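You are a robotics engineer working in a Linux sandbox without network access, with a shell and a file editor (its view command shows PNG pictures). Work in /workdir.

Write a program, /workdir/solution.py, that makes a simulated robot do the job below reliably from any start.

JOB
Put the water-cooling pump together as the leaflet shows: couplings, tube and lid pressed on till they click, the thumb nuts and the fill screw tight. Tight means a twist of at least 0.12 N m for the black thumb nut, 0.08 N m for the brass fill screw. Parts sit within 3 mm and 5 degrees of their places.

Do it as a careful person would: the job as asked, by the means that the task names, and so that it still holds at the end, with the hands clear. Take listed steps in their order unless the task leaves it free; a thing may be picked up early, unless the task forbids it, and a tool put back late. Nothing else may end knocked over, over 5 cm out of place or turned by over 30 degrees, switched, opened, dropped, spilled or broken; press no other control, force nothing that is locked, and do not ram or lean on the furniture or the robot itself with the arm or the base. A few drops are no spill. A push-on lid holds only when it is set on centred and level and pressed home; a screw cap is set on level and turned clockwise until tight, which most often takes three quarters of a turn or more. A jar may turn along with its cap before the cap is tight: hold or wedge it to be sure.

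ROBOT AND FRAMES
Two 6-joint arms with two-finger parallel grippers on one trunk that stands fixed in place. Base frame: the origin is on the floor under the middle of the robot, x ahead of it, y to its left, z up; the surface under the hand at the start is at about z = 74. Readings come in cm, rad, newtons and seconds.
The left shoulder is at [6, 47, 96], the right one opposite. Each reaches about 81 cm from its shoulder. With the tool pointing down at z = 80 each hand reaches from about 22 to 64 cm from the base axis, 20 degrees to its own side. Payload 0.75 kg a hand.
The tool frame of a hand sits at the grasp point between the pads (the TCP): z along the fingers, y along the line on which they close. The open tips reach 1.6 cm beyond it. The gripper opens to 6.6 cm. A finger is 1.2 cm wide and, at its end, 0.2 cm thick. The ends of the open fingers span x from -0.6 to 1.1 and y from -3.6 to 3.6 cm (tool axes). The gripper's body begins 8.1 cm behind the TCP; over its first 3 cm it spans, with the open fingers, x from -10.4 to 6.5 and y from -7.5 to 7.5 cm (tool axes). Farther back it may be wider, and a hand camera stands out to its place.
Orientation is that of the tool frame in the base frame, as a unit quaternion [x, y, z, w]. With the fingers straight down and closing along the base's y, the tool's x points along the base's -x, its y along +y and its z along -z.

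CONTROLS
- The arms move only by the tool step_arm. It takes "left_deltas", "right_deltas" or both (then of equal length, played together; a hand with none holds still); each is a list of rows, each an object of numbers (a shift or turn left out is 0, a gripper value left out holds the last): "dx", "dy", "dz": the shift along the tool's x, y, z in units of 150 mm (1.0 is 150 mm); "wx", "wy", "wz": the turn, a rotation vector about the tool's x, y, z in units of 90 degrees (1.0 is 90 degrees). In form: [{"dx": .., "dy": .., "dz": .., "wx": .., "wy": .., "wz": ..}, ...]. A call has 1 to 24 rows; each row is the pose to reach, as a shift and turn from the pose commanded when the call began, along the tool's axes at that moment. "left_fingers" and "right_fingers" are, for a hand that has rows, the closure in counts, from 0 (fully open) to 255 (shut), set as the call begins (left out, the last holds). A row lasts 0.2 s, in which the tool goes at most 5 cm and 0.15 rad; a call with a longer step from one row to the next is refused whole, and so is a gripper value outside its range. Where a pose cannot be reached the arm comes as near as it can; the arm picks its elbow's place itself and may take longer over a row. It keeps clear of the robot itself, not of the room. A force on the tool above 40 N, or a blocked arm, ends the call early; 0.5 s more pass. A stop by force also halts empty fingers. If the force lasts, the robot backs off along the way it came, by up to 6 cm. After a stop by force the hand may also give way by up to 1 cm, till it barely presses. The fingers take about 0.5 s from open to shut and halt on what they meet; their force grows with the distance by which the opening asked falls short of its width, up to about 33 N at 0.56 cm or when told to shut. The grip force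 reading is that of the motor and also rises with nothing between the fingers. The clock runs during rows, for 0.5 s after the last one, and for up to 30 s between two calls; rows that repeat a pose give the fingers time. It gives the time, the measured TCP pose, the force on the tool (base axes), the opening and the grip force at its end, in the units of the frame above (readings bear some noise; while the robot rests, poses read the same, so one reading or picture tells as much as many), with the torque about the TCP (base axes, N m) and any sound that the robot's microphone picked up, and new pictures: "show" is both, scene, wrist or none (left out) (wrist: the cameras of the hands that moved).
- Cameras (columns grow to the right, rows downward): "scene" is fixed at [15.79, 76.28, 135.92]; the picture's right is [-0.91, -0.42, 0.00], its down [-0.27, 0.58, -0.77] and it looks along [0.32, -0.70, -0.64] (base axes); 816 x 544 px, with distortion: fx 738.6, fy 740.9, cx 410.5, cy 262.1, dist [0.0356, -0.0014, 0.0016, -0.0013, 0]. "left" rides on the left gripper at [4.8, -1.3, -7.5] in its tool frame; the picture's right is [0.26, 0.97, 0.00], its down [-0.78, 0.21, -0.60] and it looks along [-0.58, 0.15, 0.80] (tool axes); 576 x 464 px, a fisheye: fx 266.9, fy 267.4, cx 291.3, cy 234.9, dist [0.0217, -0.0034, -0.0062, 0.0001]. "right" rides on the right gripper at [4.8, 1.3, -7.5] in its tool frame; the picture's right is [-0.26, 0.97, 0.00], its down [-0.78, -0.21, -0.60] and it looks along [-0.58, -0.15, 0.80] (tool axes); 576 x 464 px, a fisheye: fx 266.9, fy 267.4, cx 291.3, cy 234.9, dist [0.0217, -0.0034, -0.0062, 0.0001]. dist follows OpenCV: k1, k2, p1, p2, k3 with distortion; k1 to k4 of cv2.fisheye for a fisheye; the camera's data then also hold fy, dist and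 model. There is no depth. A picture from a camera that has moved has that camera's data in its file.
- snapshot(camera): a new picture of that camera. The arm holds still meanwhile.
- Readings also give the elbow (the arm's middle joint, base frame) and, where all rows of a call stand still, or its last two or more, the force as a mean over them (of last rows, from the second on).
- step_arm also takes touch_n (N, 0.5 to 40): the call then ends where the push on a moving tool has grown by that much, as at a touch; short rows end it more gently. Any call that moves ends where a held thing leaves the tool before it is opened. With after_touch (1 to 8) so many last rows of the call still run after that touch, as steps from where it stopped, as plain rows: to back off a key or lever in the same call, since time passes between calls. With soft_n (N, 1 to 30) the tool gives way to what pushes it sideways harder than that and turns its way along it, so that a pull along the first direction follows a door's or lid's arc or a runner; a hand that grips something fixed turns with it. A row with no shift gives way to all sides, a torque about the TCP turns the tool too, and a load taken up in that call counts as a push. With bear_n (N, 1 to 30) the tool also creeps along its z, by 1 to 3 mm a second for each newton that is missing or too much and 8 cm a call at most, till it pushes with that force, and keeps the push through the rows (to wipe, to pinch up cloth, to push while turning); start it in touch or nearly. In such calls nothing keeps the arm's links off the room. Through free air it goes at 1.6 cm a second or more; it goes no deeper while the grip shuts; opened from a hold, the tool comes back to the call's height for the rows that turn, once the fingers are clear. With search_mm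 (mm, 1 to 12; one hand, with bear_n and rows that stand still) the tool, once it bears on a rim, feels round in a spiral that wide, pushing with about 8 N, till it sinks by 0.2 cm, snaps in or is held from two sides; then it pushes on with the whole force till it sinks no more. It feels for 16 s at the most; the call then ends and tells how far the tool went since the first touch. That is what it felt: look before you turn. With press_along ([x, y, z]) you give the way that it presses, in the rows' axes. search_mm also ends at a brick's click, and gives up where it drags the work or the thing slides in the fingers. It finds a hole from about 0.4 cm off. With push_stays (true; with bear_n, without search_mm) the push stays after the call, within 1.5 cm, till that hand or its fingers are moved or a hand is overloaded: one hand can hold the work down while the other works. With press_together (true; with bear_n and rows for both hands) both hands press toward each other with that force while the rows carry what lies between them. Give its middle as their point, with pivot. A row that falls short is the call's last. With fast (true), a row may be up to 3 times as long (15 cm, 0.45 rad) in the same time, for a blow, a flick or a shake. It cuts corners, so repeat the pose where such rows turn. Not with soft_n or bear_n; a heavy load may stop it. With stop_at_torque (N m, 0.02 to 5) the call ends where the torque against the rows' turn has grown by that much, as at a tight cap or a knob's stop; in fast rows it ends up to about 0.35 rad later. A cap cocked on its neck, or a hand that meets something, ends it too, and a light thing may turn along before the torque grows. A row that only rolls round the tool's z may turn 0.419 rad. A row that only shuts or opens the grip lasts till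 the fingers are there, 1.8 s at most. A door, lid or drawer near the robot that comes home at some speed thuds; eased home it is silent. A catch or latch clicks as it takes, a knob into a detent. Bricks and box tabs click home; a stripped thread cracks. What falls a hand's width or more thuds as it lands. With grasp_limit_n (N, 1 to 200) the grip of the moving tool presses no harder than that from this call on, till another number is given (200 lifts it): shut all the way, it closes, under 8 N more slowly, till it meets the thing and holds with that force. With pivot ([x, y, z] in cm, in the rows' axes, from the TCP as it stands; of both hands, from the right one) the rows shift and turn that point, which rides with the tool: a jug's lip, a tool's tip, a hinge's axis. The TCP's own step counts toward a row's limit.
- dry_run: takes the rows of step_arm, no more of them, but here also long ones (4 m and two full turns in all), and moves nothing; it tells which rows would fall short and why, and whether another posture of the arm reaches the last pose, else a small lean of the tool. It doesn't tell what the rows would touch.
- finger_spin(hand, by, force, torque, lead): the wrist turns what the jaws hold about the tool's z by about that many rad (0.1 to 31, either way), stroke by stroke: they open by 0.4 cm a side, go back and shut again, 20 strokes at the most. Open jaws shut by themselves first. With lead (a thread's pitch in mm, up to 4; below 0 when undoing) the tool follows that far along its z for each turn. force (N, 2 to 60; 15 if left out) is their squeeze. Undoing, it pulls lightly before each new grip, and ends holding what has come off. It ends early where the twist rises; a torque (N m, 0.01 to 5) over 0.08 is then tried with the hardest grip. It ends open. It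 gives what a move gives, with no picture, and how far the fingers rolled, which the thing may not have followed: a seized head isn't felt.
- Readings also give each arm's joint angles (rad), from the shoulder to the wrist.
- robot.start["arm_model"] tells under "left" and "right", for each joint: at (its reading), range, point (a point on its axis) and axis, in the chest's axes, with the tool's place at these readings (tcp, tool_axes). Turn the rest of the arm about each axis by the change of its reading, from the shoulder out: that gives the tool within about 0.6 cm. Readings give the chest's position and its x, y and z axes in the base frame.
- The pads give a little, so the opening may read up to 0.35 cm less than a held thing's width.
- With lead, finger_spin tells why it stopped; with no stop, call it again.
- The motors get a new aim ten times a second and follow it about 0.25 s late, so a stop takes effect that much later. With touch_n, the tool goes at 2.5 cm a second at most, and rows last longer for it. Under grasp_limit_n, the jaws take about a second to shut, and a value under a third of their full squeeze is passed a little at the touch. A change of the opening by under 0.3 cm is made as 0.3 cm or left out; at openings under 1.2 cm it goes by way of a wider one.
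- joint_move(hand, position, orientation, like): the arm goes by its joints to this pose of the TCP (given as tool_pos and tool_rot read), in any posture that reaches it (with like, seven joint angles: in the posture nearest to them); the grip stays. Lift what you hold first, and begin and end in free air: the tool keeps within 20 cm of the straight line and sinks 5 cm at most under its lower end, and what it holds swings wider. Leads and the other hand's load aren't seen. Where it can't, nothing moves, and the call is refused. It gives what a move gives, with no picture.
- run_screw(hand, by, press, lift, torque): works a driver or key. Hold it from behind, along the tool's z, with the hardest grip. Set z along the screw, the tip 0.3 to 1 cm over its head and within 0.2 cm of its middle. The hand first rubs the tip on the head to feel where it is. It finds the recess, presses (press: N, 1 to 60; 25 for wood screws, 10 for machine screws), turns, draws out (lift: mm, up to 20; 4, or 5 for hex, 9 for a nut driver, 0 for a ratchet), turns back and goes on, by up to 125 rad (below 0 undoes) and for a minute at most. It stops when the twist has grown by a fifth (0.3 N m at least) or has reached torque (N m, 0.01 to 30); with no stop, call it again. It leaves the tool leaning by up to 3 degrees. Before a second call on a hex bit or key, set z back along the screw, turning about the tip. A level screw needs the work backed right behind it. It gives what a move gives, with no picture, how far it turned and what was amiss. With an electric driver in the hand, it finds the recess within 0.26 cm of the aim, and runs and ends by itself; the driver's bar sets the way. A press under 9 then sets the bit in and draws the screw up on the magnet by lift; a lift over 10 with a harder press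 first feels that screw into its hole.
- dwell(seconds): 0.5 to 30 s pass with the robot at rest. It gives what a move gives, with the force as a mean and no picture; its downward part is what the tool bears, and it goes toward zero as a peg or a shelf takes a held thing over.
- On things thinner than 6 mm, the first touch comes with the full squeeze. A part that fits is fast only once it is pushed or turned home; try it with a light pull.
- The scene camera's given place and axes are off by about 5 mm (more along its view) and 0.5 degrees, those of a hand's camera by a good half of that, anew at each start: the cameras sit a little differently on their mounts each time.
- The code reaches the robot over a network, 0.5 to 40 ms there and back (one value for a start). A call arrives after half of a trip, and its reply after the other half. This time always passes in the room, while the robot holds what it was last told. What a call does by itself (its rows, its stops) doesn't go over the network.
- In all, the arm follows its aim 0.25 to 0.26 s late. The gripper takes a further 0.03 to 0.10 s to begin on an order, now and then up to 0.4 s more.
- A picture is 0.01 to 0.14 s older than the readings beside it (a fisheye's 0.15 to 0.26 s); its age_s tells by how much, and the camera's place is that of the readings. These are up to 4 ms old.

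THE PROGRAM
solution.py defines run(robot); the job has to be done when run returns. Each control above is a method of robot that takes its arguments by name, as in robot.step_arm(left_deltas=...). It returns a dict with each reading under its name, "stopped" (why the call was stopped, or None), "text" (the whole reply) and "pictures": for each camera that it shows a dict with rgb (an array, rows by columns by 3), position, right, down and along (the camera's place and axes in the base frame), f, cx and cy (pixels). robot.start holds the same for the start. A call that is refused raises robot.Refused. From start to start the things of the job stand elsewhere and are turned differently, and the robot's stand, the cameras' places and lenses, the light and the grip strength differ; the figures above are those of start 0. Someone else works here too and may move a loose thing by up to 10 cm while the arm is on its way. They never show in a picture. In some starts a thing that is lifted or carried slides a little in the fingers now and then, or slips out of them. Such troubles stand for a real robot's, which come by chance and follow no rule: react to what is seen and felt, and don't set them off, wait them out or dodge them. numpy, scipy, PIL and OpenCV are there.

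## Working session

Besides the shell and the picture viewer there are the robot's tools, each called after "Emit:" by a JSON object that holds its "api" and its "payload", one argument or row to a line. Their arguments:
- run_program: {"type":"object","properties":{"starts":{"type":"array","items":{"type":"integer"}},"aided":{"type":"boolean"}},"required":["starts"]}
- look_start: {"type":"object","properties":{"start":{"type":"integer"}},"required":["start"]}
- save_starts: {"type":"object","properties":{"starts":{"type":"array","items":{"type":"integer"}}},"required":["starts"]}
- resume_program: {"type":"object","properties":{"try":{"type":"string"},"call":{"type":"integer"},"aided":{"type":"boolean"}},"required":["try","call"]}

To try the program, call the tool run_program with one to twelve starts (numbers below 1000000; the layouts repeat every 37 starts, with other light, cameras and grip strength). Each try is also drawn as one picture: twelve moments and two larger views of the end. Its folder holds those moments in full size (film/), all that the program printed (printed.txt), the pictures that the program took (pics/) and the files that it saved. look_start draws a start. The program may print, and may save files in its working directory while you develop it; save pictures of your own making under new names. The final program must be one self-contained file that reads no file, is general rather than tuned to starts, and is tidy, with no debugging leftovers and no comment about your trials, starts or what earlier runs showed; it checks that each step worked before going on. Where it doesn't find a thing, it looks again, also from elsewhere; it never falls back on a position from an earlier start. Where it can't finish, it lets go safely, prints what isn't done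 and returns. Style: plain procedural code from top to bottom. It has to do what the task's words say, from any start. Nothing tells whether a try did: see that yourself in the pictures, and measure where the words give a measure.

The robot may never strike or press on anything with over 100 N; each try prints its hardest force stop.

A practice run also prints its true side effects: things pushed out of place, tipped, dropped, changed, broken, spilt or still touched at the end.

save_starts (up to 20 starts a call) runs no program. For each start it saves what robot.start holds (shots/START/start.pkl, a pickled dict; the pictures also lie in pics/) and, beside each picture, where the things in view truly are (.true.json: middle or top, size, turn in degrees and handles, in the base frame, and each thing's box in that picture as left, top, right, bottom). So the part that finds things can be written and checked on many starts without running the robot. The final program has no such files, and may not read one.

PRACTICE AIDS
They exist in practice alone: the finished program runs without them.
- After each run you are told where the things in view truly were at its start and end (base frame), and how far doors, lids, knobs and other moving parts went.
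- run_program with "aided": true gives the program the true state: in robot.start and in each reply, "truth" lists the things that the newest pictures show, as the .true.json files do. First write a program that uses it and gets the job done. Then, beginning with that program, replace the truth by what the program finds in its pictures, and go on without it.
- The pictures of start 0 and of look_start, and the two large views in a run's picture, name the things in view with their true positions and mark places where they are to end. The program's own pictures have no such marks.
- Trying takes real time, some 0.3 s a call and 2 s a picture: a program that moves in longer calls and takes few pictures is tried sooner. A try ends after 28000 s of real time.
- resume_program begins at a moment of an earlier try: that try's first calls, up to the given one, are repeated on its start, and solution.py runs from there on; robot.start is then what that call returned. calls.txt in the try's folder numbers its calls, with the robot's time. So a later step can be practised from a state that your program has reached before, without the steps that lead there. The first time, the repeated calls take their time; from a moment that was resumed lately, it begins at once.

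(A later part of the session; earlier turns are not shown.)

```bash
cd /workdir && ls && wc -l src/* && cat solution.py
```

```text
E.pkl
__pycache__
an1.py
an10.py
an11.py
an12.py
an13.py
an14.py
an15.py
an16.py
an17.py
an18.py
an19.py
an2.py
an20.py
an21.py
an22.py
an23.py
an24.py
an25.py
an26.py
an27.py
an28.py
an29.py
an3.py
an30.py
an31.py
an32.py
an33.py
an34.py
an35.py
an36.py
an36.txt
an37.py
an38.py
an39.py
an4.py
an5.py
an6.py
an7.py
an8.py
an9.py
arms.pkl
build.py
c1.txt
c2.txt
cal.pkl
cal0.pkl
cal1.pkl
cal1.py
cal2.py
cal3.py
ck
colours.pkl
dev.py
dv.py
e1.py
e_tmp.py
ed.py
ex.py
exp1.py
exp2.py
final.py
hx.py
lay.py
o1.txt
o2.txt
pics
pl.py
pl0.txt
pl1.txt
runs
sh.py
shots
solution.py
src
src_v1
src_v2
src_v3
src_v4
src_v5
src_v6
src_v7
src_v8
src_v9
st.py
start0
stub.py
su.py
sv.py
svcal.pkl
sx.py
t1.py
t10.py
t11.py
t12.py
t13.py
t14.py
t2.py
t20.py
t21.pkl
t21.py
t22.py
t23.py
t24.py
t25.py
t26.py
t27.py
t28.py
t29.py
t3.py
t30.py
t31.py
t4.py
t5.py
t6.py
t7.py
t8.py
t9.py
trunk.pkl
v
vw.py
zc.py
zoom.py
zz.py
    93 src/a_geom.py
    75 src/b_models.py
   321 src/c_vision.py
   138 src/d_arm.py
    94 src/e_move.py
   131 src/f_see.py
   437 src/g_plan.py
   268 src/h_afind.py
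   417 src/h_handle.py
   482 src/i_job.py
  2456 total
import sys; sys.path.insert(0,'/workdir'); import hx
def run(robot):
    hx.SNAP.update(('clicked','squeezed')); hx.LIMIT.update(mishaps=12,t=3600); hx.main(robot)
```

```bash
cd /workdir && cat src/g_plan.py
```

```text
# ---------------------------------------------------------------- room for the hands

OBSTACLES = {}
# The trunk's front and top (x, z), and the balls on the hand (centre, radius) that the robot keeps off it.
TRUNK = np.array([16.7, 83.7])
TIP_CORNERS = [(-0.13, 0, 1.6), (0.835, 0, 1.6)]
HAND_BALLS = np.array([(x, side * y, z, r) for side in (1, -1) for x, y, z, r in (
    (0, 3.3, -1.6, 2.8), (0, 3.4, -5, 4), (0, 3.6, -9, 4.8), (-2, 1.1, -14, 6.3), (0, 0, -20, 6))])


def distance(shape, p):
    """Distance of points (in the shape's axes) from a shape; below zero inside it."""
    best = np.full(len(p), np.inf)
    for s in shape:
        if "low" in s:
            d = np.maximum(s["low"] - p, p - s["high"])
        else:
            r = np.linalg.norm(p[:, :2] - s["xy"], axis=1)
            d = np.c_[np.maximum(r - s["r"], s["bore"] - r if s["bore"] else -9),
                      np.maximum(s["z"][0] - p[:, 2], p[:, 2] - s["z"][1])]
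        best = np.minimum(best, np.linalg.norm(np.maximum(d, 0), axis=1) + np.minimum(d.max(1), 0))
    return best


@functools.lru_cache(None)
def hand_points(width):
    """Points on the gripper in the tool frame; the fourth column is the room that each needs."""
    points = []
    for back in (0, 0.7, 1.5, 2.5, 3.6, 5, 6.5, 8):
        for x in np.linspace(-0.13 - min(0.354 * back, 2.3), 0.835 + min(0.3 * back, 2), 3):
            for y in (max(0, min(0.15 * back - 0.3, 0.6)), min(0.23 + 0.41 * back, 3)):
                points += [(x, side * (width / 2 + y), 1.6 - back, 0.15 + 0.05 * back) for side in (1, -1)]
    for z in (-8.1, -11.1, -15):
        points += [(x, y, z, 1.0) for x in (-3.4, -1, 1, 3.4) for y in np.linspace(-7.5, 7.5, 8)]
        points += [(x, y, z, 1.0) for x in (-10.4, -8, -5.7, 5, 6.5) for y in (-3, 0, 3)]
    points += [(x, y, -6.8, 0.8) for x in (3.5, 6) for y in (-2, 0, 2)]
    points += [(0, 0, z, 6.0) for z in (-18, -22, -26)]
    return np.array(points)


@functools.lru_cache(None)
def thing_points(name):
    points = outline(SHAPES[kind(name)], 50 * X, 0.4 if kind(name) not in OBLONG else 1.0)[0]
    return np.c_[points, np.full(len(points), 0.2)]


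def scenery(*without):
    """Everything that stands in the way, as shape, inverse pose, middle and radius."""
    items = [(shape_of(name), T) for name, T in THINGS.items() if name not in without] + list(OBSTACLES.values())
    return [(shape, inv(T), at(T, centre), radius) for shape, T in items for centre, radius in [bounds(shape)]]


def room(world, T, points, limit=2.0):
    """The least gap, up to a limit, between the scenery and points that ride on pose T."""
    p, need = at(T, points[:, :3]), points[:, 3]
    for shape, back, centre, radius in world:
        near = np.linalg.norm(p - centre, axis=1) < radius + need + limit
        if near.any():
            limit = min(limit, (distance(shape, at(back, p[near])) - need[near]).min())
    return limit


def from_pump(T, points):
    return room(scenery(*(name for name in THINGS if name != "body"))[:1], T, points)


def above_table(T, points):
    return (at(T, points[:, :3])[:, 2] - np.maximum(points[:, 3] - 0.2, 0)).min() - TABLE


def from_trunk(T):
    beyond = np.maximum(at(T, HAND_BALLS[:, :3])[:, ::2] - TRUNK, 0)
    return (np.hypot(*beyond.T) - HAND_BALLS[:, 3]).min()


def strain(hand, T, width, world, lift=2.5):
    """How awkward a pose of the hand is; infinite where it can't go there and lift off again."""
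    q, points = joints_for(hand, T), hand_points(width)
    if q is None or joints_for(hand, shifted(T, lift * Z)) is None:
        return np.inf
    trunk = from_trunk(forward(hand, q)) if T[0, 3] < 40 else 9
    if above_table(T, points) < 0.03 or trunk < 0.1:
        return np.inf
    free = room(world, T, points)
    if free < 0:
        return np.inf
    return (1 / (free + 0.25) + 4 * max(0, 0.65 - q[2]) + 0.1 * abs(q[5]) + 0.3 * abs(q[3])
            + 3 * max(0, q[4] - 1.9) + 2 * max(0, 0.4 - q[4]) + 1.5 * max(0, 1.8 - trunk))


def arm_gets_there(hand, T):
    """Asks the robot whether it would meet its own body at this pose."""
    arm = ARM[hand]
    over, goal = (backward(hand, shifted(T, d)) - arm["zero"] for d in (8 * Z, -0.2 * X - 0.2 * Z))
    base, path = forward(hand, arm["aim"]), list(np.linspace(arm["aim"], over, 21)[1:]) + [goal]
    text = call("dry_run", **{hand + "_deltas": [row(base, forward(hand, q)) for q in path]})["text"]
    return not re.search(r"\b%d\b.*\(row.*robot's body" % len(path), text)


# ---------------------------------------------------------------- planning

def hold(point, pad, opening, squeeze, across=None, along=Z, side=0.0, floor=0.08):
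    """A way to hold a part: the grip point, its place on the pads (tool x, z), the opening before and the force.

    The pads close across a flat part, or on any side of a round one whose axis runs along. They do so to one side
    of the point where that is given, and their tips stay above a floor.
    """
    return {"point": point, "pad": pad, "opening": opening, "squeeze": squeeze, "across": across, "along": along,
            "side": side, "floor": floor}


MOUNTING = {
    "impeller": hold((0, 0, 2.05), (0.35, 1.3), 5.2, 12),
    "ring": hold((0, 0, 0.2), (0.3, 1.48), 1.3, 8, side=2.25),
    "top": hold((-0.2, 0, 1.1), (0.25, 1.0), OPEN, 200, Y),
    "nut": hold((0, 0, 0.95), (0.2, 1.05), 3.0, 200),
    "coupling": hold((0, 0, 2.95), (0.35, 1.05), 3.0, 200),
    "strainer": hold((0, 0, 4.4), (0.35, 1.05), 3.2, 8),
    "tube": hold((0, 0, 3.0), (0.35, 0.5), 6.2, 200),
    "lid": hold((0, 0, 1.55), (0.35, 1.05), 6.4, 200),
    "screw": hold((0, 0, 1.65), (0.2, 1.1), 3.6, 200),
}
MOVING = {
    **MOUNTING, "body": hold((0, 0, 3.0), (0.35, 0.5), OPEN, 200, Y),
    "impeller": hold((0, 0, 1.7), (0.35, 1.0), 5.2, 15), "nut": hold((0, 0, 0.9), (0.35, 1.15), 3.0, 25),
    "coupling": hold((0, 0, 1.55), (0.35, 1.15), 3.0, 25), "tube": hold((0, 0, 5.8), (0.35, 0.4), 6.2, 25),
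}
SPARE = {
    "body": [hold((x, 0, 3.0), (0.35, 0.5), OPEN, 200, Y) for x in (-5, -3, 3, 5)],
    "top": [hold((x, 0, 1.1), (0.25, 1.0), OPEN, 200, Y) for x in (-2.5, 2.5)]
    + [hold((*WELL, 2.75), (0.35, 1.3), 5.2, 200, floor=2.37)],
    "ring": [hold(2.27 * way(yaw) + 0.19 * Z, (0.35, 1.42), 1.2, 8, along=way(yaw + 90 * DEG)) for yaw in YAWS],
    "coupling": [hold((0, 0, 1.75), (0.35, 1.1), 5.2, 20, Z)],
    "tube": [hold((0, 0, z), (0.35, 0.4), 6.2, 200) for z in (2.5, 7.5)],
}
SEATS = {"impeller": (*WELL, 2.78), "ring": (*WELL, 4.05), "top": (0, 0, 4.05),
         **{"nut %d" % (i + 1): (*xy, 6.24) for i, xy in enumerate(STUDS)},
         **{"coupling %d" % (i + 1): (*xy, 5.42) for i, xy in enumerate(PORTS)},
         "strainer": (*WELL, 6.2), "tube": (*WELL, 6.23), "lid": (*WELL, 14.4), "screw": (*WELL, 15.76)}
# How far over its seat a part must hover to be clear of the pump.
HOVER = {"impeller": 2.2, "ring": 1.3, "top": 3.3, "nut": 1.1, "coupling": 1.3, "strainer": 1.6, "tube": 6.2,
         "lid": 1.4, "screw": 1.3}
OBLONG = ("body", "top")
THREADED = ("nut", "screw")
PRESSED = ("coupling", "tube", "lid")
SLANTS = [(30, 0), (-30, 0), (42, 0), (-42, 0), *itertools.product((0, 15, -15), (0, 12, -12, 21, -21, 30, -30))]
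FAILED = []


def stance(T):
    """1 for upright, 0 for lying, -1 for upside down."""
    return int(T[2, 2] > 0.7) - int(T[2, 2] < -0.7)


def pump():
    """Where the pump is, or where it is about to be moved."""
    return STATE.get("pump goal", {**LAST_SEEN, **THINGS}["body"])


def by_cost(options):
    return sorted(options, key=lambda option: option["cost"])


def closing_headings(P, grip):
    """The level directions along which the pads can close on a thing at P; None if any will do."""
    axis = P[:3, :3] @ grip["along"]
    if grip["across"] is None and abs(axis[2]) > 0.99:
        return None
    line = np.cross(Z, axis) if grip["across"] is None else P[:3, :3] @ grip["across"]
    return [heading(line), heading(-line)] if abs(line[2]) < 0.4 else []


def upward(T):
    """The steepest direction along the pads of a tool at T, scaled to a rise of one."""
    up = Z - T[2, 1] * T[:3, 1]
    return up / up[2]


def grasps(name, P, holds, pitches, world, hands=HANDS, slants=((0, 0),)):
    """The ways to take a thing that rests at P, the best first. A slant is a skew and a sideways lean in degrees."""
    found = []
    for grip in holds:
        (x, z), lines = grip["pad"], closing_headings(P, grip)
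        rolls = not stance(P) and grip["across"] is None
        yaws = [(yaw, 0, 0) for yaw in YAWS] if lines is None else [
            (line + (90 + skew) * DEG, skew, lean) for line in lines for skew, lean in slants if rolls or not lean]
        for hand, pitch, (yaw, skew, lean), y in itertools.product(hands, pitches, yaws, {grip["side"], -grip["side"]}):
            R = rot(lean * DEG * way(yaw)) @ pointing(yaw, pitch * DEG)
            opening = min(OPEN, grip["opening"] + abs(skew) / 30)
            point, pad = at(P, grip["point"]), [0.35 + 0.35 * np.sign(pitch * grip["side"]) if pitch else x, y, z]
            T = frame(point - R @ pad, R)
            tips = at(T, TIP_CORNERS)[:, 2].min() - abs(R[2, 1]) * (opening / 2 + 0.23)
            T = shifted(T, max(0, TABLE + grip["floor"] - tips) * upward(T))
            if lean and at(inv(T), point)[2] > 1.35:
                continue
            cost = strain(hand, T, opening, world) + abs(pitch) / 30 + abs(skew) / 15 + abs(lean) / 20
            if cost < np.inf:
                cost += 0.4 * (grip is not holds[0])
                if name == "ring":  # a stud would fit between the pads along with its cord
                    cost += 1 / max(from_pump(T, hand_points(0.4)), 0.05) - 0.5
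                cost += 2 * sum(h == hand and norm(gap(U, T) * [1, 1, 1, 3, 3, 3]) < 1.5 for h, U in FAILED)
                found.append({"cost": cost, "hand": hand, "tool": T, "pitch": pitch, "skew": skew, "hold": grip,
                              "opening": opening, "grip": squared(inv(T) @ P, grip), "place": None})
    return by_cost(found)


def squared(pose, grip):
    """The pose in the tool frame that a thing takes when the pads close on it."""
    point = at(pose, grip["point"])
    if grip["side"]:
        return shifted(pose, (np.sign(point[1]) * (grip["side"] - 0.02) - point[1]) * Y)
    axis = pose[:3, :3] @ (grip["along"] if grip["across"] is None else grip["across"])
    turn = align(axis, unit(axis * ([1, 0, 1] if grip["across"] is None else Y)))
    return twisted(pose, np.r_[-point[1] * Y, rotvec(turn)], point)


def girth(name, plan):
    """The opening at which the pads meet a thing that is grasped as planned."""
    widths = np.arange(plan["opening"], 0, -0.05)
    pads = np.stack(np.meshgrid((0, 0.2, 0.35, 0.5, 0.7), widths / 2, (0.6, 1.0, 1.3, 1.55)), -1).reshape(-1, 3)
    touch = distance(SHAPES[kind(name)], at(inv(plan["grip"]), pads)).reshape(len(widths), -1).min(1) < 0
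    return widths[touch.argmax()] if touch.any() else 0.4


def seat_hands(name, B, far=59.0):
    """The hands that can hold a part upright over its seat."""
    seat, grip, arm = at(B, SEATS[name]), MOUNTING[kind(name)], ARM["left"]
    wrist = seat[2] + grip["point"][2] + grip["pad"][1] + HOVER[kind(name)] + 1.5 + arm["links"][2] - arm["shoulder"][2]
    return [hand for hand in HANDS if 24 < stretch(hand, seat) < np.sqrt(far ** 2 - wrist ** 2) and seat[0] > 25]


def seat_poses(name, hand, grip, world):
    """The poses of a part on its seat in which this hand can hold it, the best first."""
    B, part, found = pump(), kind(name), []
    seat, opening = at(B, SEATS[name]), MOUNTING[part]["opening"]
    for turn in (0,) if part == "top" else YAWS:
        P = frame(seat, B[:3, :3] @ spin(turn))
        T = shifted(P @ inv(grip), (1.3 if part == "ring" else 0.2) * Z)
        if part in THREADED and (room(world, T, hand_points(opening)) < 0 or from_trunk(T) < 0):
            return []
        cost = strain(hand, T, opening, world, HOVER[part] + 1.3)
        if cost < np.inf:
            wrist = joints_for(hand, T)[5]  # the arm is softest sideways, so that is where the pads should brace a part
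            cost += 0.6 * wrist * (part in THREADED) + 2.5 * np.sin(wrist) ** 2 * (part in PRESSED)
            found.append({"cost": cost + 0.5 * unit(B[:2, 3] - seat[:2]) @ T[:2, 0], "pose": P})
    return by_cost(found)


def mounting_plans(name, P, world, seated):
    """The grasps that take an upright part straight to its seat. The dict seated remembers the seat's costs."""
    plans = []
    pitches, hands = ((0, 20, 35), HANDS) if name == "top" else ((0,), seat_hands(name, pump()))
    for grasp in grasps(name, P, [MOUNTING[kind(name)]], pitches, world, hands) if P[2, 2] > 0.99 else ():
        grip = grasp["grip"]
        key = (grasp["hand"], round(grip[1, 3]), grasp["pitch"], name == "top" and grip[0, 0] > 0)
        if key not in seated:
            seated[key] = seat_poses(name, grasp["hand"], grip, scenery(name))
        if seated[key]:
            plans.append({**grasp, "cost": grasp["cost"] + seated[key][0]["cost"]})
    return by_cost(plans)


def resting(name, R, spot, level=TABLE):
    """The pose of a thing that rests on a level surface with its middle over a spot."""
    P = frame((0, 0, 0), R)
    low = at(P, thing_points(name)[:, :3])[:, 2].min()
    return frame(np.r_[(spot - middle(name, P))[:2], level - low], R)


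def spots():
    grid = np.array([(x, y, TABLE) for x in range(25, 60, 2) for y in range(-44, 46, 2)], float)
    return grid[on_mat(grid) > 4]


def tipping_grasps(name, P, world):
    """The grasps after which a quarter turn of the wrist brings the part nearer to upright."""
    found = grasps(name, P, [MOVING[kind(name)]], (48, 52, 56, -34, -38, -42), world)
    return [g for g in found if stance(P) or g["tool"][:2, 2] @ P[:2, 2] < 0]


def progress(name, P, world, seated):
    """3: ready to be mounted, 2: upright, 1: can be stood up, 0: none of these."""
    if stance(P) == 1:
        return 3 if mounting_plans(name, P, world, seated) else 2
    return int(stance(P) == 0 and bool(tipping_grasps(name, P, world)))


def placing(name, grasp, turn, spot, wanted, world, seated):
    """The grasp with a pose on this spot that gets the part as far as wanted, or None."""
    hand, pitch, grip, points, tried = grasp["hand"], grasp["pitch"], grasp["grip"], thing_points(name), 0
    best = radial(hand, spot)
    if name == "top" and not turn:
        best = heading(pump()[:3, 0]) - heading(pointing(0, pitch * DEG) @ grip[:3, 0])
    for yaw in best + np.array([0, 30, -30, 60, -60, 90, -90, 120, -120, 150, -150, 180]) * DEG:
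        R = pointing(yaw, (pitch - turn * np.sign(pitch)) * DEG)
        if joints_for(hand, frame(spot + 2 * Z, R)) is None:
            continue
        R = R @ grip[:3, :3]
        axis = np.sign(R[2, 2]) * Z if stance(R) else unit(R[:, 2] * [1, 1, 0])
        if name == "ring":  # it falls flat by itself
            axis = Z if wanted else R[:, 2]
        P = resting(name, align(R[:, 2], axis) @ R, spot)
        T, opening = P @ inv(grip), grasp["hold"]["opening"]
        if not wanted:  # what was taken from a perch may have to drop a little
            T = shifted(T, np.clip(0.05 - above_table(T, hand_points(opening)), 0, 0.9) * Z)
        if (strain(hand, T, opening, world) < 3.5 and room(world, T, hand_points(opening)) > 0.7
                and room(world, P, points) > 1.2 and on_mat(at(P, points[:, :3])).min() > 1):
            if progress(name, P, world, seated) >= wanted:
                return {**grasp, "place": P}
            tried += 1
            if stance(P) == 1 and name != "top" or tried > 5:
                return None


def placings(name, options, turn, wanted, keep_off=()):
    """The best few ways to put a part down after one of these grasps and a turn of the wrist."""
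    picks = list({(g["hand"], g["pitch"], id(g["hold"])): g for g in options[::-1]}.values())
    places, world, seated = spots(), scenery(name) + list(keep_off), {}
    free = np.min([distance(shape, at(back, places + z * Z)) for shape, back, _, _ in world for z in (0.3, 2)], 0)
    free = np.minimum(free - 0.5 * bounds(SHAPES[kind(name)])[1], 8)
    away = np.linalg.norm(places - middle(name), axis=1)
    takers = (seat_hands(name, pump()) if wanted > 1 else ()) or HANDS
    awkward = np.array([min(abs(stretch(hand, s) - 44) for hand in takers) for s in places])
    cost = 6 / np.maximum(free, 0.1) + 0.06 * awkward + 0.02 * away
    usable = (free > 1.5) & (awkward < (13.5 if wanted == 3 else 30)) & (away > (0 if turn else 6))
    tries = by_cost({"cost": cost[i] + g["cost"], "spot": places[i], "grasp": g}
                    for i in np.flatnonzero(usable) for g in picks
                    if stretch(g["hand"], places[i]) < 60 + 0.3 * max(0, g["pitch"] - turn * np.sign(g["pitch"])))
    plans = (placing(name, t["grasp"], turn, t["spot"], wanted, world, seated) for t in tries[:500])
    return itertools.islice(filter(None, plans), 3)


def moving_grasps(name, world):
    """The plain ways to take a part only to move it, or else the awkward ones."""
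    P, plain = THINGS[name], [MOVING[kind(name)]]
    return grasps(name, P, plain, (0, 20, 35, 48, 56, -20), world) or grasps(
        name, P, plain + SPARE.get(kind(name), []), (0, 20, 35, 48, 53, 58, 64, -20, -35), world, HANDS, SLANTS)


def relay_plans(name, keep_off=()):
    """Ways to put a part down elsewhere, nearer to being mounted where that can be."""
    P, world = THINGS[name], scenery()
    level = moving_grasps(name, world)
    tipping = [] if stance(P) == 1 else tipping_grasps(name, P, world)
    stages = {1: [(level, 0, 3), (level, 0, 2)], 0: [(tipping, 90, 3), (tipping, 90, 2), (level, 0, 1)],
              -1: [(tipping, 90, 1)]}[stance(P)]
    for stage in stages + [(level, 0, 0)]:
        yield from placings(name, *stage, keep_off)


def in_the_way(name):
    """The fewest loose things without which this part could be grasped, and the room that the hand would need."""
    loose = [thing for thing in (*SEATS, "body") if thing in THINGS and thing not in (name, "ring")]
    near = sorted(loose, key=lambda t: norm(middle(t) - middle(name)) - bounds(shape_of(t))[1])[:5]
    groups = [group for count in (1, 2) for group in itertools.combinations(near, count)] + [near]
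    for group in sorted(groups, key=lambda g: len(g) + 2 * ("body" in g)):
        for grasp in moving_grasps(name, scenery(*group)):
            if room(scenery(), grasp["tool"], hand_points(grasp["opening"])) < 0:
                T = grasp["tool"] @ frame(-6 * Z)
                return group, ([box(22, 19, -12, 12, "clear")], inv(T), T[:3, 3], 19.0)
    return (), None


def needs_relay(name, B):
    P = THINGS[name]
    return stance(P) != 1 or all(stretch(hand, P[:3, 3]) > 58.5 for hand in seat_hands(name, B))


def pump_cost(B):
    """About how much work the rest of the job takes with the pump at B."""
    cost = 0.0
    for name in SEATS:
        if name not in MOUNTED or name in TURNED:
            hands = seat_hands(name, B, 57.8)
            if not hands:
                return np.inf
            cost += 0.015 * max(0, min(stretch(hand, at(B, SEATS[name])) for hand in hands) - 48)
            if name in THINGS:
                cost += needs_relay(name, B) * {"ring": 3, "top": 2}.get(name, 0.5)
    return cost


def slide_path(B, P):
    twist = gap(B, P)
    count = int(norm(twist[:3]) / 1.5 + abs(twist[5]) / 0.2) + 2
    return [twisted(B, share * twist, B[:3, 3]) for share in np.linspace(0, 1, count)]


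def riders():
    """The loose parts that lie or hang on the pump, with their poses on it."""
    return {name: inv(THINGS["body"]) @ T for name, T in THINGS.items()
            if name in SEATS and from_pump(T, thing_points(name)) < 0.2 < above_table(T, thing_points(name))}


def pump_plans(must):
    """Ways to slide the pump to where the job is easier, each with the parts that have to make room."""
    B, aboard, plans = THINGS["body"], ["body", *riders()], []
    marks = {name: at(T, thing_points(name)[::2, :3]) for name, T in THINGS.items() if name not in aboard}
    for name, (shape, T) in OBSTACLES.items():
        points = at(T, outline(shape, 50 * X, 1.0)[0])
        marks[name] = points[points[:, 2] < TABLE + 8]
    names, first = list(marks), np.cumsum([0] + [len(m) for m in marks.values()])[:-1]
    marks, plate = np.vstack(list(marks.values())), SHAPES["body"][0]["high"]
    fixed = np.array([name not in SEATS or name == "ring" for name in names])
    wanted = np.array([3.0 if name in OBSTACLES or name == "ring" else 1.5 for name in names])

    def gaps(T):
        beyond = np.maximum(np.abs(at(inv(T), marks)[:, :2]) - plate[:2], 0)
        return np.minimum.reduceat(np.hypot(*beyond.T), first)

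    places, now = [], gaps(B)
    for spot, turn in itertools.product(spots(), np.arange(-90, 91, 22.5) * DEG):
        P = frame(np.r_[spot[:2], B[2, 3]], spin(turn) @ B[:3, :3])
        if min(stretch(hand, spot) for hand in HANDS) < 57 and 4 * must < norm(spot - B[:3, 3]) < 30:
            if (gaps(P) > wanted)[fixed].all() and on_mat(at(P, thing_points("body")[:, :3])).min() > 1.5:
                places.append({"cost": pump_cost(P) + 0.05 * norm(spot - B[:3, 3]) + 0.4 * abs(turn), "place": P})
    picks = grasps("body", B, [MOVING["body"]] + SPARE["body"], (0, 15, 30, 40, 50), scenery())
    limit = 99 if must else pump_cost(B) - 1.5
    walls = scenery("body", *SEATS)
    for option in by_cost(places):
        if option["cost"] > limit:
            break
        P, path = option["place"], slide_path(B, option["place"])
        along = np.array([gaps(T) for T in path])
        hit = (along.min(0) < np.minimum(1.0, now - 0.1)) | (along[-1] < wanted)
        blockers = [name for name, h in zip(names, hit) if h]
        cost = option["cost"] + 0.15 * np.maximum(0, 4 - along[-1])[~hit].sum()
        if hit[fixed].any() or cost > limit:
            continue
        cost += sum(0.3 if needs_relay(name, P) else 0.8 for name in blockers) + ("top" in blockers)
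        for grasp in picks if cost < limit else ():
            effort = max(strain(grasp["hand"], T @ inv(B) @ grasp["tool"], OPEN, walls) for T in path[::-2])
            if effort < np.inf:
                plans.append({**grasp, "cost": cost + 0.2 * (effort + grasp["cost"]), "place": P, "blockers": blockers})
                limit = min(limit, plans[-1]["cost"])
    return by_cost(plans)
```

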